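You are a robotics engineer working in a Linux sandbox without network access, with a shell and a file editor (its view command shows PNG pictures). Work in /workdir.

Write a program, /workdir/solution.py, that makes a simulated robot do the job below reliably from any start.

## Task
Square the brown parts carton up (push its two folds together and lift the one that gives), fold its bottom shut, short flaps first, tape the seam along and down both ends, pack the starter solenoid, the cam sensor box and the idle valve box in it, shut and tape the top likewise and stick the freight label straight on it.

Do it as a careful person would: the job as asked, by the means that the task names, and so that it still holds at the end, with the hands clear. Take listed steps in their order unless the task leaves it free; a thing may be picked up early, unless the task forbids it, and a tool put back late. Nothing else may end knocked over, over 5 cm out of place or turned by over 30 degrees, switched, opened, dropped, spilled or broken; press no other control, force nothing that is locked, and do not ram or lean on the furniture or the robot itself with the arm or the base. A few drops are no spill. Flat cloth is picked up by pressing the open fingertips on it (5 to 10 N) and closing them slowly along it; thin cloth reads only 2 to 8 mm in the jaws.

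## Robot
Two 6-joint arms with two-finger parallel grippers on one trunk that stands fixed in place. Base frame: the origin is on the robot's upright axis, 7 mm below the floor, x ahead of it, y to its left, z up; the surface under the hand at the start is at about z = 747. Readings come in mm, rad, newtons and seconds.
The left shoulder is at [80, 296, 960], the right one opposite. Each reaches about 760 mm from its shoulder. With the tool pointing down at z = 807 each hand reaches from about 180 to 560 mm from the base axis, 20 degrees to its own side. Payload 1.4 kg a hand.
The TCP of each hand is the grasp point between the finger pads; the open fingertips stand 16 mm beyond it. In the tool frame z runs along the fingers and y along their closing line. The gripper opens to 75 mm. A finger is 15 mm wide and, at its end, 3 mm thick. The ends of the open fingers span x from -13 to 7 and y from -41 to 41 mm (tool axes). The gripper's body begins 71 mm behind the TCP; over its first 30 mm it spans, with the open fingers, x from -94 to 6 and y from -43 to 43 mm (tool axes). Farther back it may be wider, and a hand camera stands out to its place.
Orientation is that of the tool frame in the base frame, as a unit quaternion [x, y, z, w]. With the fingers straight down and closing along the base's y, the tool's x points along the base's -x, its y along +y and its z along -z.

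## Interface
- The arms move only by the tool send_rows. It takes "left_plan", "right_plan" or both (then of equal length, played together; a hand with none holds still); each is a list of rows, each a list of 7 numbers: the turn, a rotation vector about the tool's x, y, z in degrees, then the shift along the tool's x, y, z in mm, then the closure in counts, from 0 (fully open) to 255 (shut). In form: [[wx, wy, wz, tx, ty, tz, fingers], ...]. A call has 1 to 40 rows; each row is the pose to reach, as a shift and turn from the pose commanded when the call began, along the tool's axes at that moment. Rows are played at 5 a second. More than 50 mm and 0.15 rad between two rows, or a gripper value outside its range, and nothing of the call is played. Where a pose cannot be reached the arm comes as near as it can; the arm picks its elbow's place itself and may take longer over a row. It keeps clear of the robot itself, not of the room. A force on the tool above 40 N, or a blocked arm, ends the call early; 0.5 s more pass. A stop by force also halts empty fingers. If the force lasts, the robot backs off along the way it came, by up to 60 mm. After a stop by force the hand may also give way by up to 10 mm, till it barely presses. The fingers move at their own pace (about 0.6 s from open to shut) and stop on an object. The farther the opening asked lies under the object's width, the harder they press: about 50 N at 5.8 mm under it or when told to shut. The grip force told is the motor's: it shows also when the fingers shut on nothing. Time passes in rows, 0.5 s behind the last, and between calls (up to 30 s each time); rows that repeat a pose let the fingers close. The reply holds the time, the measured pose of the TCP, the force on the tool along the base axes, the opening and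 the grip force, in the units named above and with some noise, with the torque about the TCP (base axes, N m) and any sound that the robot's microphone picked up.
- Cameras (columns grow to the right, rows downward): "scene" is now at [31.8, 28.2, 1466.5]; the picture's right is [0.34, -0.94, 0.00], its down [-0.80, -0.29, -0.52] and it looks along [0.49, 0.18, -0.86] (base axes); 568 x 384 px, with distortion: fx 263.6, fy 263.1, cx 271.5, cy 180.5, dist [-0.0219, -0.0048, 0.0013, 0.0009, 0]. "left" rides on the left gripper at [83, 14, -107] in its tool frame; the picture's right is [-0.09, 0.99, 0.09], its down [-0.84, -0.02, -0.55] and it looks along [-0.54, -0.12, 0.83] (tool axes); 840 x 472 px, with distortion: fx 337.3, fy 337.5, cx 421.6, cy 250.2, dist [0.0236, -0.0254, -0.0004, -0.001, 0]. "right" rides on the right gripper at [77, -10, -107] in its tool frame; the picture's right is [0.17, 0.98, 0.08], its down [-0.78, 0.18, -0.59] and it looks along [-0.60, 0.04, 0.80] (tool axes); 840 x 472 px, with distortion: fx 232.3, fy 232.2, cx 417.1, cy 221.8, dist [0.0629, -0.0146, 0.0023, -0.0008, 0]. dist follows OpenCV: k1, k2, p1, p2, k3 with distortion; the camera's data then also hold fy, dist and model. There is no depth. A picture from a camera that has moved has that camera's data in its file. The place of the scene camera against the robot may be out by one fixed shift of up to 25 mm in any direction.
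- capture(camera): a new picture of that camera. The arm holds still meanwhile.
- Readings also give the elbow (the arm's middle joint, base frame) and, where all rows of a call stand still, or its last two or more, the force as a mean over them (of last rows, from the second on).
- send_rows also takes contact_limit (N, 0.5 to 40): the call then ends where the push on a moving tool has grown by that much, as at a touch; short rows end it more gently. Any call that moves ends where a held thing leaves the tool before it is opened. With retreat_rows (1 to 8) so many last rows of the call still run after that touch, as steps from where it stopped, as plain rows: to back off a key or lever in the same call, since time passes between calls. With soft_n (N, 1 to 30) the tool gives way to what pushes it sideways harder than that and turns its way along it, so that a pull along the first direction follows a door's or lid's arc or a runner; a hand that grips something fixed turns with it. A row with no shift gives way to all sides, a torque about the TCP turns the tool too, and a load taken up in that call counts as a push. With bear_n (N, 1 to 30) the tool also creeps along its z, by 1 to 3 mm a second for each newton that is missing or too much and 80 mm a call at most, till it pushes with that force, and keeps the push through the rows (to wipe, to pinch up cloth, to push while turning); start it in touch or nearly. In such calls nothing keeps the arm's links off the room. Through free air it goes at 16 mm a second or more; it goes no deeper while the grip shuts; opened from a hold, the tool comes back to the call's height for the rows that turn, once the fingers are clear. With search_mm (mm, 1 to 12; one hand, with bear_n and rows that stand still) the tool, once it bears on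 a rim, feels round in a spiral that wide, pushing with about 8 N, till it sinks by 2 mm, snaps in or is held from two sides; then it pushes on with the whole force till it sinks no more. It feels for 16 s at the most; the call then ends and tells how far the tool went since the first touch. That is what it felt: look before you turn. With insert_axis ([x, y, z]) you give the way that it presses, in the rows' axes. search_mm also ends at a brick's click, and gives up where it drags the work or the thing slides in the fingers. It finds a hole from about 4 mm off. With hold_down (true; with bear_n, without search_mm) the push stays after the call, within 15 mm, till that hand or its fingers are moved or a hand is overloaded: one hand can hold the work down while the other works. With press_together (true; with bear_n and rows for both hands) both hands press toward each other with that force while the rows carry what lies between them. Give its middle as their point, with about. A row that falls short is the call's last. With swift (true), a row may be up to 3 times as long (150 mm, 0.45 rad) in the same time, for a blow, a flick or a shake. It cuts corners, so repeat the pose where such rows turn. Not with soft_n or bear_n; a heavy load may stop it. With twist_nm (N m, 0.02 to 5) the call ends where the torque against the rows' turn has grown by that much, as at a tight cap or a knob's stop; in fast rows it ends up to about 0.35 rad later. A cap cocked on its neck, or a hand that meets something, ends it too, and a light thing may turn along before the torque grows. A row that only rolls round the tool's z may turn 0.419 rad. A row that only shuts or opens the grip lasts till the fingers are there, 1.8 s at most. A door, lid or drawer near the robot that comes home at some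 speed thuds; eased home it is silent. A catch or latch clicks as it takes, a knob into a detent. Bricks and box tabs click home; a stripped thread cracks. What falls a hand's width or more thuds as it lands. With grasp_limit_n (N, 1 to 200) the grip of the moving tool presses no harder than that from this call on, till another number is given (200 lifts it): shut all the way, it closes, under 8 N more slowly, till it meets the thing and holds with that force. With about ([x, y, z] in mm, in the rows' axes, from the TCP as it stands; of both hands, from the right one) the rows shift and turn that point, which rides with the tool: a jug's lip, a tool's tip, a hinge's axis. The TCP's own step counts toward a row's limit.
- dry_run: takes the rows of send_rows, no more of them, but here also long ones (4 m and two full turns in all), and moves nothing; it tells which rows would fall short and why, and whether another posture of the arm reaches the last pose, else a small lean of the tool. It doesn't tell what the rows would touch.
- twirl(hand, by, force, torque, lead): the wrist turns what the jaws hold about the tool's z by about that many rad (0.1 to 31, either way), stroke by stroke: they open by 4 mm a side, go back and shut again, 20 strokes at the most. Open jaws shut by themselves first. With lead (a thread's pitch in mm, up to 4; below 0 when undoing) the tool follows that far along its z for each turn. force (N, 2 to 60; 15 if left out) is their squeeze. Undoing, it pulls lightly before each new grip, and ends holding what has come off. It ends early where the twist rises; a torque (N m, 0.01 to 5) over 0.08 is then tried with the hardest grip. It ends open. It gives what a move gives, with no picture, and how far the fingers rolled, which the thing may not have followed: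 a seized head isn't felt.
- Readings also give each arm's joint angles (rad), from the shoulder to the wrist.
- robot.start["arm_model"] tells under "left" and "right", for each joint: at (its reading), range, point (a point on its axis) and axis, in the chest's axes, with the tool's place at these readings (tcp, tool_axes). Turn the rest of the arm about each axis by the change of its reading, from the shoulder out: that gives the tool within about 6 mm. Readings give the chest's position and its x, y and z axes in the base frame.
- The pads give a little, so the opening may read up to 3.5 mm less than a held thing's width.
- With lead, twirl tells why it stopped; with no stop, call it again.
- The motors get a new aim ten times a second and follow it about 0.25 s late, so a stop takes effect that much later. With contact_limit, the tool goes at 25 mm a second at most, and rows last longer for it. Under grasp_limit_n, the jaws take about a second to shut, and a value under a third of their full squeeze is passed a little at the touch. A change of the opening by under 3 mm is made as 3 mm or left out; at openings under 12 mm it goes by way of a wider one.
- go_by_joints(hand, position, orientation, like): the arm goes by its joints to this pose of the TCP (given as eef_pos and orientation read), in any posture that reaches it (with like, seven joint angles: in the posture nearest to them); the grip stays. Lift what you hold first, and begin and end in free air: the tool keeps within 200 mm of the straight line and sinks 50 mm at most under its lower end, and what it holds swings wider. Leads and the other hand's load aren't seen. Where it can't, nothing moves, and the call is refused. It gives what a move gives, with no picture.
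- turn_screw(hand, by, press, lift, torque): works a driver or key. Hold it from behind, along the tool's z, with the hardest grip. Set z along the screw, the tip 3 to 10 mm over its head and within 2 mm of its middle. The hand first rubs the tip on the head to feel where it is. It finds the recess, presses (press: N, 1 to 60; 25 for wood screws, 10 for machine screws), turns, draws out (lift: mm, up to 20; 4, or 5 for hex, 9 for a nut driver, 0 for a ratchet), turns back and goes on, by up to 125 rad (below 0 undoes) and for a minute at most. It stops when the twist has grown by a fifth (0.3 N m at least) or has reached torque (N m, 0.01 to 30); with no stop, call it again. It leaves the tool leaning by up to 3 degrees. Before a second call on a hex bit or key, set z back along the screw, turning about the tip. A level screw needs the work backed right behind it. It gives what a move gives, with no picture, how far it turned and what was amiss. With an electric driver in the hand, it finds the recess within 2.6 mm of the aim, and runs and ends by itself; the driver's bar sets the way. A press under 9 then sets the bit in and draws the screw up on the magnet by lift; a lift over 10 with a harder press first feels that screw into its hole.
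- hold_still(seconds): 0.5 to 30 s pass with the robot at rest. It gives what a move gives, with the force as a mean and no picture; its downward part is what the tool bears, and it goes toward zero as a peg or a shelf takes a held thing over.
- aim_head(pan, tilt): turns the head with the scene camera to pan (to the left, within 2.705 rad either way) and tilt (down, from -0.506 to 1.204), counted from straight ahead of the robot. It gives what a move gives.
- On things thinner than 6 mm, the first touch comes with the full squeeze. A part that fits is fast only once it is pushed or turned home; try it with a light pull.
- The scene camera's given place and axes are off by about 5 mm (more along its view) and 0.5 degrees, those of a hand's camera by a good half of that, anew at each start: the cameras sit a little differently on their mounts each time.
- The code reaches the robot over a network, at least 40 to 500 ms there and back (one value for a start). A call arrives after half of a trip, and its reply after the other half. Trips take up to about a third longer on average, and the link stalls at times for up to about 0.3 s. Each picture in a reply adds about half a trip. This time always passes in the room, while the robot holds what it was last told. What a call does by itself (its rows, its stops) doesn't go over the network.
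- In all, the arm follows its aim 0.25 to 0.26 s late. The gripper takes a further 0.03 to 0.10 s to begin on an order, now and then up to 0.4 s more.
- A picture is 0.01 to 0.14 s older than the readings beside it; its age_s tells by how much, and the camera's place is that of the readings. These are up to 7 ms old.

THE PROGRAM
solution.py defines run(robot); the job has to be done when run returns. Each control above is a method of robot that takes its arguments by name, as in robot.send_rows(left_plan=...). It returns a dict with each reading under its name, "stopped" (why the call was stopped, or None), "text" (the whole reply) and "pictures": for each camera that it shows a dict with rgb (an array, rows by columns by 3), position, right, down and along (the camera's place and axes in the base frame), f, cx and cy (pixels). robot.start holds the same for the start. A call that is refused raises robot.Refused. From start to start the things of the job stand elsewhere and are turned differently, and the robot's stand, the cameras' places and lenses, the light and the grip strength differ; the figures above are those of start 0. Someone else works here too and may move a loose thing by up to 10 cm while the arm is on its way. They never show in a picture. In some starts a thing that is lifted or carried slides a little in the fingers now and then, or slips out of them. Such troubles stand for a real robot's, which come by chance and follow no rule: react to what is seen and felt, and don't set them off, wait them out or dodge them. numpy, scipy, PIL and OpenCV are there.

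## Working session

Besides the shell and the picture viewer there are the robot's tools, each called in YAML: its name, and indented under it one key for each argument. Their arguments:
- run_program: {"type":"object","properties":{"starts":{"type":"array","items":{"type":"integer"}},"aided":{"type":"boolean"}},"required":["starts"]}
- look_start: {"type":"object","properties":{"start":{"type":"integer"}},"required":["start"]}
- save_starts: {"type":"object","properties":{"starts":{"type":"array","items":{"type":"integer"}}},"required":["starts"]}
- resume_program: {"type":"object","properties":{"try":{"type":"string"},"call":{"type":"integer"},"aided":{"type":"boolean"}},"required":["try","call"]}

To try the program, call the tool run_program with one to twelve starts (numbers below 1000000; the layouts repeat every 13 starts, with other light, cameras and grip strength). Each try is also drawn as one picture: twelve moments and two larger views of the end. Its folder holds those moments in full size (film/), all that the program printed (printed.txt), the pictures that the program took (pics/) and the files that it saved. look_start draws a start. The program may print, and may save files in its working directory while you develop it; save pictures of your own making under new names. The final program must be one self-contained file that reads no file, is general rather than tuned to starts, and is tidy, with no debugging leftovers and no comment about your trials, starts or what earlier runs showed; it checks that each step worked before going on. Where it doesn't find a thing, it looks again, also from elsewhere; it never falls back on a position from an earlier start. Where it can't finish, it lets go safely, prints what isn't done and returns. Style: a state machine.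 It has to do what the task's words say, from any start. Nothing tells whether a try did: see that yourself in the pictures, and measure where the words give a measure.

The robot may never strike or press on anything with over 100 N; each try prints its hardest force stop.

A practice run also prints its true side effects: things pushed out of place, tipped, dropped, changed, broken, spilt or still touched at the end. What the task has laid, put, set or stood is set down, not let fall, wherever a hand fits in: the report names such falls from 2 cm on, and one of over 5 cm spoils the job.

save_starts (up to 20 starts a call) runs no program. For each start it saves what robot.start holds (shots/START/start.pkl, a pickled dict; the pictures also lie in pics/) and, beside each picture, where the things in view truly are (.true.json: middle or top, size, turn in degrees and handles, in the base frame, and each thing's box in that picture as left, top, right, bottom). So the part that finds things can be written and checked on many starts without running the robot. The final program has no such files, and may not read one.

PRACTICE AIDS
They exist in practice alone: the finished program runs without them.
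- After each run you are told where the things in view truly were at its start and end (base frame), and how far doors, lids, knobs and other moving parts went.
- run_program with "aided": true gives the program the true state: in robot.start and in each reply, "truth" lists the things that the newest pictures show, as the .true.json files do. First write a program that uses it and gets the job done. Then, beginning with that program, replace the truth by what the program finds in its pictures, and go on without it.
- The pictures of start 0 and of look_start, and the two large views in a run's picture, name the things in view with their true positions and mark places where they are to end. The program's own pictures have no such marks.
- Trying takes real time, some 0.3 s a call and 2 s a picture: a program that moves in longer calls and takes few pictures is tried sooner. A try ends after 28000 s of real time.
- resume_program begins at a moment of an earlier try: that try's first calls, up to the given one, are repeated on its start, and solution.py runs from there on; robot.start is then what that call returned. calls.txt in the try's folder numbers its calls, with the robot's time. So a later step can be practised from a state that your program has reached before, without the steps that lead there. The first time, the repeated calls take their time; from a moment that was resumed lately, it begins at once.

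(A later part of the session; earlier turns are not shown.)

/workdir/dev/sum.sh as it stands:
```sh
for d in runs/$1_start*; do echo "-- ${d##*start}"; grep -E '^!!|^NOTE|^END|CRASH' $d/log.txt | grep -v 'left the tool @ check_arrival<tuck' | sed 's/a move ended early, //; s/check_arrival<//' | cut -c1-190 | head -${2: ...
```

run_program:
  starts: [134,135,136,137,138,139,140,141,142,143,144,145]
  aided: true

```text
start 134: the program ran to its end; ended at 1366 s after 465 calls; force stops 0; side effects: none; picture: runs/124_start134/film.png
truly, at the start (base frame, mm): brown parts carton middle [457.0, -135.0, 747.0], turned -73.0 degrees; starter solenoid middle [523.0, 266.0, 768.0], turned 67.0 degrees; brown parts carton inside top [414.0, -147.0, 828.0], turned -73.0 degrees; cam sensor box middle [398.0, 67.0, 767.0], turned -36.0 degrees; idle valve box middle [515.0, 100.0, 772.0], turned -178.0 degrees; freight label middle [692.0, 113.0, 820.0], turned -83.0 degrees; brown parts carton left bottom flap middle [363.0, -126.0, 753.0], turned to 0.0 degrees (shut 90.0, open 0.0); brown parts carton front bottom flap middle [369.0, -161.0, 747.0], turned to 0.0 degrees (shut 90.0, open 0.0); brown parts carton left wall middle [447.0, -101.0, 753.0], turned to 2.0 degrees (shut 90.0, open 0.0); brown parts carton back bottom flap middle [415.0, -314.0, 756.0], turned to 0.0 degrees (shut 90.0, open 0.0); brown parts carton back wall middle [502.0, -288.0, 756.0], turned to 178.0 degrees (shut 90.0, open 0.0); brown parts carton left top flap middle [530.0, -76.0, 753.0], turned to 0.0 degrees (shut 90.0, open 0.0); brown parts carton front top flap middle [544.0, -109.0, 747.0], turned to 0.0 degrees (shut 90.0, open 0.0); brown parts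 carton back top flap middle [590.0, -262.0, 756.0], turned to 0.0 degrees (shut 90.0, open 0.0)
truly, at the end (base frame, mm): brown parts carton middle [583.0, -12.0, 797.0], turned -33.0 degrees; brown parts carton inside top [538.0, -80.0, 753.0], turned -33.0 degrees; idle valve box middle [486.0, -44.0, 779.0], turned 147.0 degrees; freight label middle [523.0, -106.0, 850.0], turned -124.0 degrees; red tape gun middle [528.0, -548.0, 774.0], turned -34.0 degrees
truly, parts that move: brown parts carton left bottom flap turns from 90 (shut) to 0 (open) degrees: 0 at the start, -5.5 to 155 on the way, 89.7 at the end; brown parts carton front bottom flap turns from 90 (shut) to 0 (open) degrees: 0 at the start, 0 to 90.3 on the way, 90 at the end; brown parts carton left wall turns from 90 (shut) to 0 (open) degrees: 2 at the start, 2 to 135 on the way, 89.2 at the end; brown parts carton back bottom flap turns from 90 (shut) to 0 (open) degrees: 0 at the start, -4.1 to 90.3 on the way, 90 at the end; brown parts carton back wall turns from 90 (shut) to 0 (open) degrees: 178 at the start, 45 to 178 on the way, 90.8 at the end; brown parts carton left top flap turns from 90 (shut) to 0 (open) degrees: 0 at the start, -0.8 to 113.7 on the way, 89.9 at the end; brown parts carton front top flap turns from 90 (shut) to 0 (open) degrees: 0 at the start, -0.3 to 90.3 on the way, 90.2 at the end; brown parts carton back top flap turns from 90 (shut) to 0 (open) degrees: 0 at the start, -2.6 to 90.3 on the way, 90.2 at the end
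The carton is packed, taped and labelled.

start 135: the program ran to its end; ended at 1611 s after 527 calls; force stops 0; side effects: none; picture: runs/124_start135/film.png
truly, at the start (base frame, mm): brown parts carton middle [499.0, -122.0, 735.0], turned -95.0 degrees; starter solenoid middle [384.0, 223.0, 757.0], turned 78.0 degrees; brown parts carton inside top [454.0, -119.0, 816.0], turned -95.0 degrees; cam sensor box middle [529.0, 245.0, 752.0], turned 124.0 degrees; idle valve box middle [516.0, 104.0, 756.0], turned 44.0 degrees; freight label middle [635.0, 148.0, 808.0], turned -95.0 degrees; brown parts carton front bottom flap middle [407.0, -115.0, 735.0], turned to 0.0 degrees (shut 90.0, open 0.0); brown parts carton back bottom flap middle [395.0, -274.0, 744.0], turned to 0.0 degrees (shut 90.0, open 0.0); brown parts carton left bottom flap middle [414.0, -80.0, 741.0], turned to 0.0 degrees (shut 90.0, open 0.0); brown parts carton back wall middle [486.0, -281.0, 744.0], turned to 178.0 degrees (shut 90.0, open 0.0); brown parts carton left wall middle [501.0, -87.0, 741.0], turned to 2.0 degrees (shut 90.0, open 0.0); brown parts carton front top flap middle [590.0, -129.0, 735.0], turned to 0.0 degrees (shut 90.0, open 0.0); brown parts carton back top flap middle [577.0, -289.0, 744.0], turned to 0.0 degrees (shut 90.0, open 0.0); brown parts carton left top flap middle [588.0, -94.0, 741.0], turned to 0.0 degrees (shut 90.0, open 0.0); label feeder middle [661.0, 146.0, 770.0], turned -95.0 degrees; red tape gun middle [481.0, -535.0, 762.0], turned -39.0 degrees
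truly, at the end (base frame, mm): brown parts carton middle [592.0, -26.0, 785.0], turned -36.0 degrees; idle valve box middle [477.0, -59.0, 763.0], turned -39.0 degrees; freight label middle [526.0, -120.0, 838.0], turned -127.0 degrees; red tape gun middle [479.0, -537.0, 762.0], turned -39.0 degrees
truly, parts that move: brown parts carton front bottom flap turns from 90 (shut) to 0 (open) degrees: 0 at the start, 0 to 90.3 on the way, 90 at the end; brown parts carton back bottom flap turns from 90 (shut) to 0 (open) degrees: 0 at the start, -2.4 to 90.3 on the way, 90 at the end; brown parts carton left bottom flap turns from 90 (shut) to 0 (open) degrees: 0 at the start, -5.5 to 156 on the way, 89.7 at the end; brown parts carton back wall turns from 90 (shut) to 0 (open) degrees: 178 at the start, 45 to 178 on the way, 90.8 at the end; brown parts carton left wall turns from 90 (shut) to 0 (open) degrees: 2 at the start, 2 to 135 on the way, 89.2 at the end; brown parts carton front top flap turns from 90 (shut) to 0 (open) degrees: 0 at the start, 0 to 90.3 on the way, 90.2 at the end; brown parts carton back top flap turns from 90 (shut) to 0 (open) degrees: 0 at the start, -1.8 to 90.3 on the way, 90.2 at the end; brown parts carton left top flap turns from 90 (shut) to 0 (open) degrees: 0 at the start, -4.5 to 113.7 on the way, 89.9 at the end
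Trouble in packing the parts: a move ended early, stopped in row 7 (left hand): the held thing left the tool.
The carton is packed, taped and labelled.

start 136: the program ran to its end; ended at 1242 s after 453 calls; force stops 0; side effects: none; picture: runs/124_start136/film.png
truly, at the start (base frame, mm): brown parts carton middle [500.0, -105.0, 746.0], turned -112.0 degrees; starter solenoid middle [554.0, 126.0, 767.0], turned 176.0 degrees; brown parts carton inside top [459.0, -88.0, 828.0], turned -112.0 degrees; cam sensor box middle [575.0, 363.0, 765.0], turned -165.0 degrees; idle valve box middle [439.0, 149.0, 770.0], turned -160.0 degrees; freight label middle [680.0, 131.0, 819.0], turned -93.0 degrees; brown parts carton back bottom flap middle [356.0, -220.0, 755.0], turned to 0.0 degrees (shut 90.0, open 0.0); brown parts carton right bottom flap middle [347.0, -254.0, 749.0], turned to -0.0 degrees (shut 90.0, open 0.0); brown parts carton front bottom flap middle [415.0, -71.0, 746.0], turned to 0.0 degrees (shut 90.0, open 0.0); brown parts carton left bottom flap middle [432.0, -40.0, 753.0], turned to 0.0 degrees (shut 90.0, open 0.0); brown parts carton back wall middle [441.0, -253.0, 755.0], turned to 178.0 degrees (shut 90.0, open 0.0); brown parts carton left wall middle [513.0, -72.0, 753.0], turned to 2.0 degrees (shut 90.0, open 0.0); brown parts carton back top flap middle [526.0, -287.0, 755.0], turned to 0.0 degrees (shut 90.0, open 0.0); brown parts carton front top flap middle [585.0, -139.0, 746.0], turned to 0.0 degrees (shut 90.0, open 0.0); brown parts carton left top flap middle [594.0, -104.0, 753.0], turned to 0.0 degrees (shut 90.0, open 0.0); label feeder middle [706.0, 129.0, 782.0], turned -93.0 degrees
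truly, at the end (base frame, mm): brown parts carton middle [609.0, -35.0, 796.0], turned -37.0 degrees; idle valve box middle [504.0, -57.0, 777.0], turned 147.0 degrees; freight label middle [543.0, -129.0, 849.0], turned -127.0 degrees
truly, parts that move: brown parts carton back bottom flap turns from 90 (shut) to 0 (open) degrees: 0 at the start, -2.4 to 90.3 on the way, 90 at the end; brown parts carton right bottom flap turns from 90 (shut) to 0 (open) degrees: -0 at the start, -0 to 157.1 on the way, 89.7 at the end; brown parts carton front bottom flap turns from 90 (shut) to 0 (open) degrees: 0 at the start, 0 to 90.3 on the way, 90 at the end; brown parts carton left bottom flap turns from 90 (shut) to 0 (open) degrees: 0 at the start, -5.7 to 154.6 on the way, 89.7 at the end; brown parts carton back wall turns from 90 (shut) to 0 (open) degrees: 178 at the start, 45 to 178 on the way, 90.8 at the end; brown parts carton left wall turns from 90 (shut) to 0 (open) degrees: 2 at the start, 2 to 135 on the way, 89.2 at the end; brown parts carton back top flap turns from 90 (shut) to 0 (open) degrees: 0 at the start, -2.9 to 90.3 on the way, 90.2 at the end; brown parts carton front top flap turns from 90 (shut) to 0 (open) degrees: 0 at the start, -0.5 to 90.3 on the way, 90.2 at the end
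The carton is packed, taped and labelled.

start 137: the program ran to its end; ended at 1316 s after 495 calls; force stops 0; side effects: none; picture: runs/124_start137/film.png
truly, at the start (base frame, mm): brown parts carton middle [504.0, -144.0, 750.0], turned -112.0 degrees; starter solenoid middle [422.0, 299.0, 772.0], turned 122.0 degrees; brown parts carton inside top [463.0, -127.0, 831.0], turned -112.0 degrees; cam sensor box middle [339.0, 111.0, 769.0], turned 102.0 degrees; idle valve box middle [445.0, 78.0, 774.0], turned -4.0 degrees; freight label middle [569.0, 213.0, 823.0], turned -103.0 degrees; brown parts carton back bottom flap middle [360.0, -258.0, 759.0], turned to 0.0 degrees (shut 90.0, open 0.0); brown parts carton front bottom flap middle [420.0, -110.0, 750.0], turned to 0.0 degrees (shut 90.0, open 0.0); brown parts carton left bottom flap middle [436.0, -79.0, 756.0], turned to 0.0 degrees (shut 90.0, open 0.0); brown parts carton right bottom flap middle [351.0, -292.0, 753.0], turned to -0.0 degrees (shut 90.0, open 0.0); brown parts carton back wall middle [445.0, -292.0, 759.0], turned to 178.0 degrees (shut 90.0, open 0.0); brown parts carton left wall middle [517.0, -111.0, 756.0], turned to 2.0 degrees (shut 90.0, open 0.0); brown parts carton back top flap middle [530.0, -326.0, 759.0], turned to 0.0 degrees (shut 90.0, open 0.0); brown parts carton front top flap middle [589.0, -178.0, 750.0], turned to 0.0 degrees (shut 90.0, open 0.0); brown parts carton left top flap middle [599.0, -144.0, 756.0], turned to 0.0 degrees (shut 90.0, open 0.0); red tape gun middle [454.0, -516.0, 777.0], turned 42.0 degrees
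truly, at the end (base frame, mm): brown parts carton middle [520.0, -44.0, 800.0], turned -37.0 degrees; brown parts carton inside top [471.0, -109.0, 756.0], turned -37.0 degrees; idle valve box middle [413.0, -79.0, 781.0], turned -35.0 degrees; freight label middle [453.0, -143.0, 853.0], turned -127.0 degrees; red tape gun middle [451.0, -517.0, 777.0], turned 43.0 degrees; label feeder middle [594.0, 207.0, 785.0], turned -103.0 degrees
truly, parts that move: brown parts carton back bottom flap turns from 90 (shut) to 0 (open) degrees: 0 at the start, -2.8 to 90.3 on the way, 90 at the end; brown parts carton front bottom flap turns from 90 (shut) to 0 (open) degrees: 0 at the start, -0.1 to 90.3 on the way, 90 at the end; brown parts carton left bottom flap turns from 90 (shut) to 0 (open) degrees: 0 at the start, -5.7 to 156.5 on the way, 89.7 at the end; brown parts carton right bottom flap turns from 90 (shut) to 0 (open) degrees: -0 at the start, -0 to 155.2 on the way, 89.7 at the end; brown parts carton back wall turns from 90 (shut) to 0 (open) degrees: 178 at the start, 45 to 178 on the way, 90.8 at the end; brown parts carton left wall turns from 90 (shut) to 0 (open) degrees: 2 at the start, 2 to 135 on the way, 89.2 at the end; brown parts carton back top flap turns from 90 (shut) to 0 (open) degrees: 0 at the start, -2.2 to 90.3 on the way, 90.2 at the end; brown parts carton front top flap turns from 90 (shut) to 0 (open) degrees: 0 at the start, -0.5 to 90.3 on the way, 90.2 at the end
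The carton is packed, taped and labelled.

start 138: the program ran to its end; ended at 1309 s after 507 calls; force stops 1, the hardest at 40 N; side effects: none; picture: runs/124_start138/film.png
truly, at the start (base frame, mm): brown parts carton middle [378.0, -123.0, 734.0], turned -96.0 degrees; starter solenoid middle [320.0, 281.0, 756.0], turned 68.0 degrees; brown parts carton inside top [334.0, -118.0, 816.0], turned -96.0 degrees; cam sensor box middle [309.0, 148.0, 752.0], turned 46.0 degrees; idle valve box middle [412.0, 137.0, 757.0], turned 110.0 degrees; freight label middle [549.0, 137.0, 808.0], turned -69.0 degrees; brown parts carton left wall middle [382.0, -88.0, 741.0], turned to 2.0 degrees (shut 90.0, open 0.0); brown parts carton front bottom flap middle [287.0, -113.0, 734.0], turned to 0.0 degrees (shut 90.0, open 0.0); brown parts carton left bottom flap middle [295.0, -79.0, 741.0], turned to 0.0 degrees (shut 90.0, open 0.0); brown parts carton back wall middle [362.0, -282.0, 744.0], turned to 178.0 degrees (shut 90.0, open 0.0); brown parts carton left top flap middle [469.0, -97.0, 741.0], turned to 0.0 degrees (shut 90.0, open 0.0); brown parts carton front top flap middle [469.0, -132.0, 734.0], turned to 0.0 degrees (shut 90.0, open 0.0); brown parts carton back bottom flap middle [271.0, -272.0, 744.0], turned to 0.0 degrees (shut 90.0, open 0.0); brown parts carton back top flap middle [453.0, -291.0, 744.0], turned to 0.0 degrees (shut 90.0, open 0.0); label feeder middle [574.0, 146.0, 770.0], turned -69.0 degrees; red tape gun middle [470.0, -464.0, 761.0], turned -20.0 degrees
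truly, at the end (base frame, mm): brown parts carton middle [500.0, -97.0, 785.0], turned -45.0 degrees; idle valve box middle [386.0, -108.0, 764.0], turned 137.0 degrees; freight label middle [419.0, -180.0, 837.0], turned -135.0 degrees; red tape gun middle [465.0, -464.0, 761.0], turned -20.0 degrees; label feeder middle [574.0, 146.0, 770.0], turned -69.0 degrees
truly, parts that move: brown parts carton left wall turns from 90 (shut) to 0 (open) degrees: 2 at the start, 2 to 135 on the way, 89 at the end; brown parts carton front bottom flap turns from 90 (shut) to 0 (open) degrees: 0 at the start, 0 to 90.3 on the way, 90 at the end; brown parts carton left bottom flap turns from 90 (shut) to 0 (open) degrees: 0 at the start, -5.7 to 155.9 on the way, 89.7 at the end; brown parts carton back wall turns from 90 (shut) to 0 (open) degrees: 178 at the start, 45 to 178 on the way, 91 at the end; brown parts carton left top flap turns from 90 (shut) to 0 (open) degrees: 0 at the start, -0.9 to 114.7 on the way, 89.9 at the end; brown parts carton front top flap turns from 90 (shut) to 0 (open) degrees: 0 at the start, -0.7 to 90.3 on the way, 90.2 at the end; brown parts carton back bottom flap turns from 90 (shut) to 0 (open) degrees: 0 at the start, -2.4 to 90.3 on the way, 90 at the end; brown parts carton back top flap turns from 90 (shut) to 0 (open) degrees: 0 at the start, -2 to 90.3 on the way, 90.2 at the end
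Trouble in squaring the carton up: a move ended early, stopped in row 20 (left hand): the force on the tool passed its limit at 40 N (the readings are from after the stop).
The carton is packed, taped and labelled.

start 139: the program ran to its end; ended at 1420 s after 488 calls; force stops 0; side effects: none; picture: runs/124_start139/film.png
truly, at the start (base frame, mm): brown parts carton middle [380.0, -138.0, 751.0], turned -95.0 degrees; starter solenoid middle [358.0, 230.0, 772.0], turned -124.0 degrees; brown parts carton inside top [336.0, -134.0, 832.0], turned -95.0 degrees; cam sensor box middle [284.0, 118.0, 770.0], turned 133.0 degrees; idle valve box middle [368.0, 32.0, 776.0], turned 108.0 degrees; freight label middle [517.0, 132.0, 824.0], turned -95.0 degrees; brown parts carton front bottom flap middle [289.0, -130.0, 751.0], turned to 0.0 degrees (shut 90.0, open 0.0); brown parts carton back wall middle [367.0, -297.0, 760.0], turned to 178.0 degrees (shut 90.0, open 0.0); brown parts carton left wall middle [383.0, -103.0, 757.0], turned to 2.0 degrees (shut 90.0, open 0.0); brown parts carton back bottom flap middle [276.0, -290.0, 760.0], turned to 0.0 degrees (shut 90.0, open 0.0); brown parts carton left bottom flap middle [296.0, -96.0, 757.0], turned to 0.0 degrees (shut 90.0, open 0.0); brown parts carton front top flap middle [471.0, -145.0, 751.0], turned to 0.0 degrees (shut 90.0, open 0.0); brown parts carton left top flap middle [470.0, -110.0, 757.0], turned to 0.0 degrees (shut 90.0, open 0.0); brown parts carton back top flap middle [458.0, -304.0, 760.0], turned to 0.0 degrees (shut 90.0, open 0.0); red tape gun middle [375.0, -544.0, 778.0], turned 1.0 degrees; label feeder middle [543.0, 130.0, 786.0], turned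 -95.0 degrees
truly, at the end (base frame, mm): idle valve box middle [428.0, -80.0, 783.0], turned -38.0 degrees; freight label middle [455.0, -154.0, 854.0], turned -126.0 degrees; red tape gun middle [374.0, -544.0, 778.0], turned 2.0 degrees; label feeder middle [543.0, 130.0, 786.0], turned -95.0 degrees
truly, parts that move: brown parts carton front bottom flap turns from 90 (shut) to 0 (open) degrees: 0 at the start, -0.1 to 90.3 on the way, 90 at the end; brown parts carton back wall turns from 90 (shut) to 0 (open) degrees: 178 at the start, 45 to 178 on the way, 91 at the end; brown parts carton left wall turns from 90 (shut) to 0 (open) degrees: 2 at the start, 2 to 135 on the way, 89 at the end; brown parts carton back bottom flap turns from 90 (shut) to 0 (open) degrees: 0 at the start, -2.4 to 90.3 on the way, 90 at the end; brown parts carton left bottom flap turns from 90 (shut) to 0 (open) degrees: 0 at the start, -5.7 to 154.8 on the way, 89.7 at the end; brown parts carton front top flap turns from 90 (shut) to 0 (open) degrees: 0 at the start, -0.2 to 90.3 on the way, 90.2 at the end; brown parts carton left top flap turns from 90 (shut) to 0 (open) degrees: 0 at the start, -0.9 to 114.4 on the way, 89.9 at the end; brown parts carton back top flap turns from 90 (shut) to 0 (open) degrees: 0 at the start, -1.9 to 90.3 on the way, 90.2 at the end
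Trouble in making room round the carton: something is in the left hand's way.
The carton is packed, taped and labelled.

start 140: the program ran to its end; ended at 1392 s after 509 calls; force stops 1, the hardest at 40 N; side effects: none; picture: runs/124_start140/film.png
truly, at the start (base frame, mm): starter solenoid middle [401.0, 238.0, 767.0], turned -20.0 degrees; brown parts carton inside top [364.0, 24.0, 827.0], turned -108.0 degrees; cam sensor box middle [281.0, 241.0, 763.0], turned 118.0 degrees; idle valve box middle [336.0, 362.0, 768.0], turned -166.0 degrees; freight label middle [487.0, 390.0, 819.0], turned -82.0 degrees; brown parts carton front bottom flap middle [320.0, 38.0, 745.0], turned to 0.0 degrees (shut 90.0, open 0.0); brown parts carton back bottom flap middle [271.0, -114.0, 755.0], turned to 0.0 degrees (shut 90.0, open 0.0); brown parts carton left bottom flap middle [334.0, 70.0, 752.0], turned to 0.0 degrees (shut 90.0, open 0.0); brown parts carton back wall middle [358.0, -142.0, 755.0], turned to 178.0 degrees (shut 90.0, open 0.0); brown parts carton left wall middle [417.0, 43.0, 752.0], turned to 2.0 degrees (shut 90.0, open 0.0); brown parts carton front top flap middle [494.0, -18.0, 745.0], turned to 0.0 degrees (shut 90.0, open 0.0); brown parts carton left top flap middle [501.0, 16.0, 752.0], turned to 0.0 degrees (shut 90.0, open 0.0); brown parts carton back top flap middle [444.0, -170.0, 755.0], turned to 0.0 degrees (shut 90.0, open 0.0); label feeder middle [512.0, 394.0, 781.0], turned -82.0 degrees
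truly, at the end (base frame, mm): brown parts carton middle [577.0, -98.0, 796.0], turned -43.0 degrees; idle valve box middle [460.0, -126.0, 775.0], turned 139.0 degrees; freight label middle [554.0, -135.0, 848.0], turned -132.0 degrees; label feeder middle [512.0, 393.0, 781.0], turned -82.0 degrees
truly, parts that move: brown parts carton front bottom flap turns from 90 (shut) to 0 (open) degrees: 0 at the start, 0 to 90.3 on the way, 90 at the end; brown parts carton back bottom flap turns from 90 (shut) to 0 (open) degrees: 0 at the start, -2.4 to 90.3 on the way, 90 at the end; brown parts carton left bottom flap turns from 90 (shut) to 0 (open) degrees: 0 at the start, -6 to 156.4 on the way, 89.7 at the end; brown parts carton back wall turns from 90 (shut) to 0 (open) degrees: 178 at the start, 45 to 178 on the way, 90.8 at the end; brown parts carton left wall turns from 90 (shut) to 0 (open) degrees: 2 at the start, 2 to 135 on the way, 89.2 at the end; brown parts carton front top flap turns from 90 (shut) to 0 (open) degrees: 0 at the start, 0 to 90.3 on the way, 90.2 at the end; brown parts carton left top flap turns from 90 (shut) to 0 (open) degrees: 0 at the start, -1.6 to 114.8 on the way, 90 at the end; brown parts carton back top flap turns from 90 (shut) to 0 (open) degrees: 0 at the start, -1.1 to 90.3 on the way, 90.2 at the end
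Trouble in squaring the carton up: a move ended early, stopped in row 4 (right hand): the force on the tool passed its limit at 40 N (the readings are from after the stop).
The carton is packed, taped and labelled.

start 141: the program ran to its end; ended at 1382 s after 521 calls; force stops 0; side effects: none; picture: runs/124_start141/film.png
truly, at the start (base frame, mm): brown parts carton middle [411.0, -131.0, 740.0], turned -90.0 degrees; starter solenoid middle [385.0, 127.0, 763.0], turned -130.0 degrees; brown parts carton inside top [367.0, -130.0, 822.0], turned -90.0 degrees; cam sensor box middle [608.0, 79.0, 757.0], turned 121.0 degrees; idle valve box middle [451.0, 251.0, 762.0], turned -146.0 degrees; freight label middle [647.0, 199.0, 814.0], turned -113.0 degrees; brown parts carton left bottom flap middle [324.0, -95.0, 747.0], turned to 0.0 degrees (shut 90.0, open 0.0); brown parts carton front bottom flap middle [320.0, -130.0, 740.0], turned to 0.0 degrees (shut 90.0, open 0.0); brown parts carton left wall middle [412.0, -96.0, 747.0], turned to 2.0 degrees (shut 90.0, open 0.0); brown parts carton back bottom flap middle [319.0, -290.0, 750.0], turned to 0.0 degrees (shut 90.0, open 0.0); brown parts carton back wall middle [410.0, -291.0, 750.0], turned to 178.0 degrees (shut 90.0, open 0.0); brown parts carton left top flap middle [499.0, -96.0, 747.0], turned to 0.0 degrees (shut 90.0, open 0.0); brown parts carton front top flap middle [503.0, -131.0, 740.0], turned to 0.0 degrees (shut 90.0, open 0.0); brown parts carton back top flap middle [501.0, -291.0, 750.0], turned to 0.0 degrees (shut 90.0, open 0.0)
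truly, at the end (base frame, mm): brown parts carton middle [581.0, 15.0, 791.0], turned -33.0 degrees; brown parts carton inside top [537.0, -53.0, 746.0], turned -33.0 degrees; idle valve box middle [479.0, -14.0, 769.0], turned 149.0 degrees; freight label middle [520.0, -86.0, 843.0], turned -122.0 degrees; red tape gun middle [513.0, -533.0, 767.0], turned 41.0 degrees
truly, parts that move: brown parts carton left bottom flap turns from 90 (shut) to 0 (open) degrees: 0 at the start, -5.5 to 154.4 on the way, 89.7 at the end; brown parts carton front bottom flap turns from 90 (shut) to 0 (open) degrees: 0 at the start, 0 to 90.3 on the way, 90 at the end; brown parts carton left wall turns from 90 (shut) to 0 (open) degrees: 2 at the start, 2 to 135 on the way, 89.2 at the end; brown parts carton back bottom flap turns from 90 (shut) to 0 (open) degrees: 0 at the start, -2.3 to 90.3 on the way, 90 at the end; brown parts carton back wall turns from 90 (shut) to 0 (open) degrees: 178 at the start, 45 to 178 on the way, 90.8 at the end; brown parts carton left top flap turns from 90 (shut) to 0 (open) degrees: 0 at the start, -3.6 to 113.3 on the way, 89.9 at the end; brown parts carton front top flap turns from 90 (shut) to 0 (open) degrees: 0 at the start, -0.5 to 90.3 on the way, 90.2 at the end; brown parts carton back top flap turns from 90 (shut) to 0 (open) degrees: 0 at the start, -0.8 to 90.3 on the way, 90.2 at the end
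The carton is packed, taped and labelled.

start 142: the program ran to its end; ended at 1166 s after 414 calls; force stops 0; side effects: none; picture: runs/124_start142/film.png
truly, at the start (base frame, mm): brown parts carton middle [414.0, -91.0, 748.0], turned -92.0 degrees; starter solenoid middle [389.0, 261.0, 768.0], turned 132.0 degrees; brown parts carton inside top [370.0, -90.0, 829.0], turned -92.0 degrees; cam sensor box middle [354.0, 73.0, 765.0], turned -13.0 degrees; idle valve box middle [506.0, 108.0, 770.0], turned 21.0 degrees; freight label middle [529.0, 262.0, 821.0], turned -101.0 degrees; brown parts carton front bottom flap middle [323.0, -88.0, 748.0], turned to 0.0 degrees (shut 90.0, open 0.0); brown parts carton left bottom flap middle [328.0, -53.0, 754.0], turned to 0.0 degrees (shut 90.0, open 0.0); brown parts carton back bottom flap middle [317.0, -248.0, 757.0], turned to 0.0 degrees (shut 90.0, open 0.0); brown parts carton left wall middle [416.0, -56.0, 754.0], turned to 2.0 degrees (shut 90.0, open 0.0); brown parts carton back wall middle [408.0, -251.0, 757.0], turned to 178.0 degrees (shut 90.0, open 0.0); brown parts carton front top flap middle [506.0, -95.0, 748.0], turned to 0.0 degrees (shut 90.0, open 0.0); brown parts carton left top flap middle [503.0, -60.0, 754.0], turned to 0.0 degrees (shut 90.0, open 0.0); brown parts carton back top flap middle [500.0, -255.0, 757.0], turned to 0.0 degrees (shut 90.0, open 0.0); label feeder middle [554.0, 257.0, 783.0], turned -101.0 degrees
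truly, at the end (base frame, mm): brown parts carton middle [560.0, -96.0, 798.0], turned -74.0 degrees; cam sensor box middle [519.0, -157.0, 772.0], turned -72.0 degrees; idle valve box middle [465.0, -54.0, 777.0], turned -70.0 degrees; freight label middle [529.0, 262.0, 821.0], turned -101.0 degrees; label feeder middle [554.0, 257.0, 783.0], turned -101.0 degrees; red tape gun middle [433.0, -564.0, 775.0], turned 33.0 degrees
truly, parts that move: brown parts carton front bottom flap turns from 90 (shut) to 0 (open) degrees: 0 at the start, 0 to 90.3 on the way, 90 at the end; brown parts carton left bottom flap turns from 90 (shut) to 0 (open) degrees: 0 at the start, -5.5 to 156.1 on the way, 89.7 at the end; brown parts carton back bottom flap turns from 90 (shut) to 0 (open) degrees: 0 at the start, -2.7 to 90.3 on the way, 90 at the end; brown parts carton left wall turns from 90 (shut) to 0 (open) degrees: 2 at the start, 2 to 135 on the way, 87.6 at the end; brown parts carton back wall turns from 90 (shut) to 0 (open) degrees: 178 at the start, 45 to 178 on the way, 92.4 at the end; brown parts carton front top flap turns from 90 (shut) to 0 (open) degrees: 0 at the start, -1.5 to 3.7 on the way, -0.4 at the end; brown parts carton left top flap turns from 90 (shut) to 0 (open) degrees: 0 at the start, -1.1 to 52.9 on the way, 24.9 at the end; brown parts carton back top flap turns from 90 (shut) to 0 (open) degrees: 0 at the start, -2.9 to 7.6 on the way, -0.2 at the end
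Trouble in folding the short top flaps: the carton looks as it did before.
Trouble in folding the short top flaps: the fingers missed a flap.
Trouble in folding the short top flaps: the fingers missed a flap.
Trouble in folding the short top flaps: the fingers missed a flap.
Trouble in folding the short top flaps: the fingers missed a flap.
Trouble in folding the short top flaps: the fingers missed a flap.
Not done: folding the short top flaps, folding the long top flaps, taping the top, sticking the label on, putting the tape gun back.

start 143: the program ran to its end; ended at 1272 s after 486 calls; force stops 0; side effects: none; picture: runs/124_start143/film.png
truly, at the start (base frame, mm): starter solenoid middle [343.0, 258.0, 771.0], turned -37.0 degrees; brown parts carton inside top [429.0, 1.0, 830.0], turned -106.0 degrees; cam sensor box middle [445.0, 380.0, 765.0], turned 40.0 degrees; idle valve box middle [448.0, 285.0, 770.0], turned -88.0 degrees; freight label middle [559.0, 237.0, 822.0], turned -125.0 degrees; brown parts carton front bottom flap middle [384.0, 13.0, 748.0], turned to 0.0 degrees (shut 90.0, open 0.0); brown parts carton back bottom flap middle [340.0, -140.0, 758.0], turned to 0.0 degrees (shut 90.0, open 0.0); brown parts carton left bottom flap middle [397.0, 46.0, 755.0], turned to 0.0 degrees (shut 90.0, open 0.0); brown parts carton left wall middle [481.0, 22.0, 755.0], turned to 2.0 degrees (shut 90.0, open 0.0); brown parts carton back wall middle [427.0, -165.0, 758.0], turned to 178.0 degrees (shut 90.0, open 0.0); brown parts carton front top flap middle [559.0, -37.0, 748.0], turned to 0.0 degrees (shut 90.0, open 0.0); brown parts carton left top flap middle [565.0, -2.0, 755.0], turned to 0.0 degrees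 (shut 90.0, open 0.0); brown parts carton back top flap middle [515.0, -191.0, 758.0], turned to 0.0 degrees (shut 90.0, open 0.0); label feeder middle [580.0, 222.0, 784.0], turned -125.0 degrees
truly, at the end (base frame, mm): brown parts carton inside top [490.0, -76.0, 754.0], turned -30.0 degrees; idle valve box middle [417.0, -54.0, 777.0], turned 158.0 degrees; freight label middle [477.0, -109.0, 852.0], turned -119.0 degrees; label feeder middle [580.0, 222.0, 784.0], turned -125.0 degrees
truly, parts that move: brown parts carton front bottom flap turns from 90 (shut) to 0 (open) degrees: 0 at the start, 0 to 90.3 on the way, 90 at the end; brown parts carton back bottom flap turns from 90 (shut) to 0 (open) degrees: 0 at the start, -2.3 to 90.3 on the way, 90 at the end; brown parts carton left bottom flap turns from 90 (shut) to 0 (open) degrees: 0 at the start, -5.6 to 155.1 on the way, 89.7 at the end; brown parts carton left wall turns from 90 (shut) to 0 (open) degrees: 2 at the start, 2 to 135 on the way, 89.2 at the end; brown parts carton back wall turns from 90 (shut) to 0 (open) degrees: 178 at the start, 45 to 178 on the way, 90.8 at the end; brown parts carton front top flap turns from 90 (shut) to 0 (open) degrees: 0 at the start, -0.3 to 90.3 on the way, 90.2 at the end; brown parts carton left top flap turns from 90 (shut) to 0 (open) degrees: 0 at the start, -4.2 to 115 on the way, 89.9 at the end; brown parts carton back top flap turns from 90 (shut) to 0 (open) degrees: 0 at the start, -1.2 to 90.3 on the way, 90.2 at the end
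The carton is packed, taped and labelled.

start 144: the program ran to its end; ended at 1257 s after 483 calls; force stops 0; side effects: none; picture: runs/124_start144/film.png
truly, at the start (base frame, mm): brown parts carton middle [507.0, -181.0, 739.0], turned -121.0 degrees; starter solenoid middle [403.0, 139.0, 761.0], turned -6.0 degrees; brown parts carton inside top [469.0, -158.0, 821.0], turned -121.0 degrees; cam sensor box middle [401.0, 310.0, 757.0], turned 66.0 degrees; idle valve box middle [541.0, 74.0, 762.0], turned 10.0 degrees; freight label middle [493.0, 260.0, 812.0], turned -98.0 degrees; brown parts carton back bottom flap middle [347.0, -272.0, 748.0], turned to 0.0 degrees (shut 90.0, open 0.0); brown parts carton front bottom flap middle [429.0, -134.0, 739.0], turned to 0.0 degrees (shut 90.0, open 0.0); brown parts carton left bottom flap middle [450.0, -106.0, 746.0], turned to 0.0 degrees (shut 90.0, open 0.0); brown parts carton right bottom flap middle [333.0, -304.0, 742.0], turned to -0.0 degrees (shut 90.0, open 0.0); brown parts carton back wall middle [426.0, -318.0, 748.0], turned to 178.0 degrees (shut 90.0, open 0.0); brown parts carton left wall middle [525.0, -151.0, 746.0], turned to 2.0 degrees (shut 90.0, open 0.0); label feeder middle [518.0, 257.0, 775.0], turned -98.0 degrees; brown parts carton back top flap middle [504.0, -365.0, 748.0], turned to 0.0 degrees (shut 90.0, open 0.0); brown parts carton front top flap middle [586.0, -228.0, 739.0], turned to 0.0 degrees (shut 90.0, open 0.0); brown parts carton left top flap middle [601.0, -195.0, 746.0], turned to 0.0 degrees (shut 90.0, open 0.0)
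truly, at the end (base frame, mm): brown parts carton middle [575.0, -90.0, 790.0], turned -41.0 degrees; brown parts carton inside top [521.0, -152.0, 745.0], turned -41.0 degrees; idle valve box middle [468.0, -121.0, 769.0], turned -40.0 degrees; freight label middle [547.0, -125.0, 842.0], turned -130.0 degrees; label feeder middle [518.0, 257.0, 775.0], turned -98.0 degrees; red tape gun middle [398.0, -538.0, 766.0], turned 17.0 degrees
truly, parts that move: brown parts carton back bottom flap turns from 90 (shut) to 0 (open) degrees: 0 at the start, -2.1 to 90.3 on the way, 90 at the end; brown parts carton front bottom flap turns from 90 (shut) to 0 (open) degrees: 0 at the start, 0 to 90.3 on the way, 90 at the end; brown parts carton left bottom flap turns from 90 (shut) to 0 (open) degrees: 0 at the start, -5.6 to 155.1 on the way, 89.7 at the end; brown parts carton right bottom flap turns from 90 (shut) to 0 (open) degrees: -0 at the start, -0 to 154.4 on the way, 89.7 at the end; brown parts carton back wall turns from 90 (shut) to 0 (open) degrees: 178 at the start, 45 to 178 on the way, 90.8 at the end; brown parts carton left wall turns from 90 (shut) to 0 (open) degrees: 2 at the start, 2 to 135 on the way, 89.2 at the end; brown parts carton back top flap turns from 90 (shut) to 0 (open) degrees: 0 at the start, -1.9 to 90.3 on the way, 90.2 at the end; brown parts carton front top flap turns from 90 (shut) to 0 (open) degrees: 0 at the start, -0.9 to 90.3 on the way, 90.2 at the end
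The carton is packed, taped and labelled.

start 145: the program ran to its end; ended at 1427 s after 479 calls; force stops 0; side effects: none; picture: runs/124_start145/film.png
truly, at the start (base frame, mm): brown parts carton middle [365.0, -111.0, 748.0], turned -109.0 degrees; starter solenoid middle [512.0, 120.0, 770.0], turned -110.0 degrees; brown parts carton inside top [323.0, -96.0, 830.0], turned -109.0 degrees; cam sensor box middle [597.0, 25.0, 766.0], turned 97.0 degrees; idle valve box middle [606.0, 248.0, 771.0], turned -39.0 degrees; freight label middle [737.0, -60.0, 822.0], turned -138.0 degrees; brown parts carton left wall middle [376.0, -78.0, 755.0], turned to 2.0 degrees (shut 90.0, open 0.0); brown parts carton left bottom flap middle [293.0, -49.0, 755.0], turned to 0.0 degrees (shut 90.0, open 0.0); brown parts carton front bottom flap middle [278.0, -81.0, 748.0], turned to 0.0 degrees (shut 90.0, open 0.0); brown parts carton back wall middle [313.0, -262.0, 758.0], turned to 178.0 degrees (shut 90.0, open 0.0); brown parts carton back bottom flap middle [227.0, -233.0, 758.0], turned to 0.0 degrees (shut 90.0, open 0.0); brown parts carton left top flap middle [459.0, -106.0, 755.0], turned to 0.0 degrees (shut 90.0, open 0.0); brown parts carton front top flap middle [451.0, -140.0, 748.0], turned to 0.0 degrees (shut 90.0, open 0.0); brown parts carton back top flap middle [400.0, -292.0, 758.0], turned to 0.0 degrees (shut 90.0, open 0.0); red tape gun middle [241.0, -475.0, 776.0], turned 2.0 degrees
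truly, at the end (base frame, mm): brown parts carton middle [514.0, -93.0, 799.0], turned -45.0 degrees; idle valve box middle [400.0, -112.0, 779.0], turned 138.0 degrees; freight label middle [430.0, -179.0, 851.0], turned -135.0 degrees; red tape gun middle [238.0, -478.0, 776.0], turned 3.0 degrees
truly, parts that move: brown parts carton left wall turns from 90 (shut) to 0 (open) degrees: 2 at the start, 2 to 135 on the way, 89.1 at the end; brown parts carton left bottom flap turns from 90 (shut) to 0 (open) degrees: 0 at the start, -5.8 to 154.8 on the way, 89.7 at the end; brown parts carton front bottom flap turns from 90 (shut) to 0 (open) degrees: 0 at the start, -0.1 to 90.3 on the way, 90 at the end; brown parts carton back wall turns from 90 (shut) to 0 (open) degrees: 178 at the start, 45 to 178 on the way, 90.9 at the end; brown parts carton back bottom flap turns from 90 (shut) to 0 (open) degrees: 0 at the start, -2.6 to 90.3 on the way, 90 at the end; brown parts carton left top flap turns from 90 (shut) to 0 (open) degrees: 0 at the start, -1.9 to 115.5 on the way, 89.9 at the end; brown parts carton front top flap turns from 90 (shut) to 0 (open) degrees: 0 at the start, -0.2 to 90.3 on the way, 90.2 at the end; brown parts carton back top flap turns from 90 (shut) to 0 (open) degrees: 0 at the start, -1.9 to 90.3 on the way, 90.2 at the end
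The carton is packed, taped and labelled.
```

```bash
cd /workdir && bash dev/sum.sh 124
```

```text
-- 134
NOTE 110 ["left hand out of reach, approached as far as the arm can: row 1 (row 1: the arm can't take that pose from this posture; short by 0.0 mm and 0.052 rad)"]
END 465 done 1365 s cpu 201
-- 135
NOTE 271 ['heard: thud']
!! 271 stopped in row 7 (left hand): the held thing left the tool @ travel<reach_for_carton<put_in
END 527 done 1610 s cpu 366
-- 136
END 453 done 1242 s cpu 166
-- 137
END 495 done 1316 s cpu 202
-- 138
!! 78 stopped in row 20 (left hand): the force on the tool passed its limit at 40 N (the reading @ square_up<square<step
END 507 done 1309 s cpu 173
-- 139
!! 59 something is in the left hand's way @ descend<fetch<restage<make_room
END 488 done 1420 s cpu 330
-- 140
!! 69 stopped in row 4 (right hand): the force on the tool passed its limit at 40 N (the reading @ square_up<square<step
END 509 done 1392 s cpu 523
-- 141
END 521 done 1381 s cpu 204
-- 142
!! 358 the carton looks as it did before @ bend_short<fold_top_short<step<run
!! 364 the fingers missed a flap @ pinch<bend<bend_short<fold_top_short
!! 373 the fingers missed a flap @ pinch<bend<bend_short<fold_top_short
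!! 382 the fingers missed a flap @ pinch<bend<bend_short<fold_top_short
!! 401 the fingers missed a flap @ pinch<bend<bend_short<fold_top_short
!! 410 the fingers missed a flap @ pinch<bend<bend_short<fold_top_short
END 414 fold_top_short 1166 s cpu 237
-- 143
END 486 done 1272 s cpu 133
-- 144
END 483 done 1257 s cpu 205
-- 145
END 479 done 1426 s cpu 136
```

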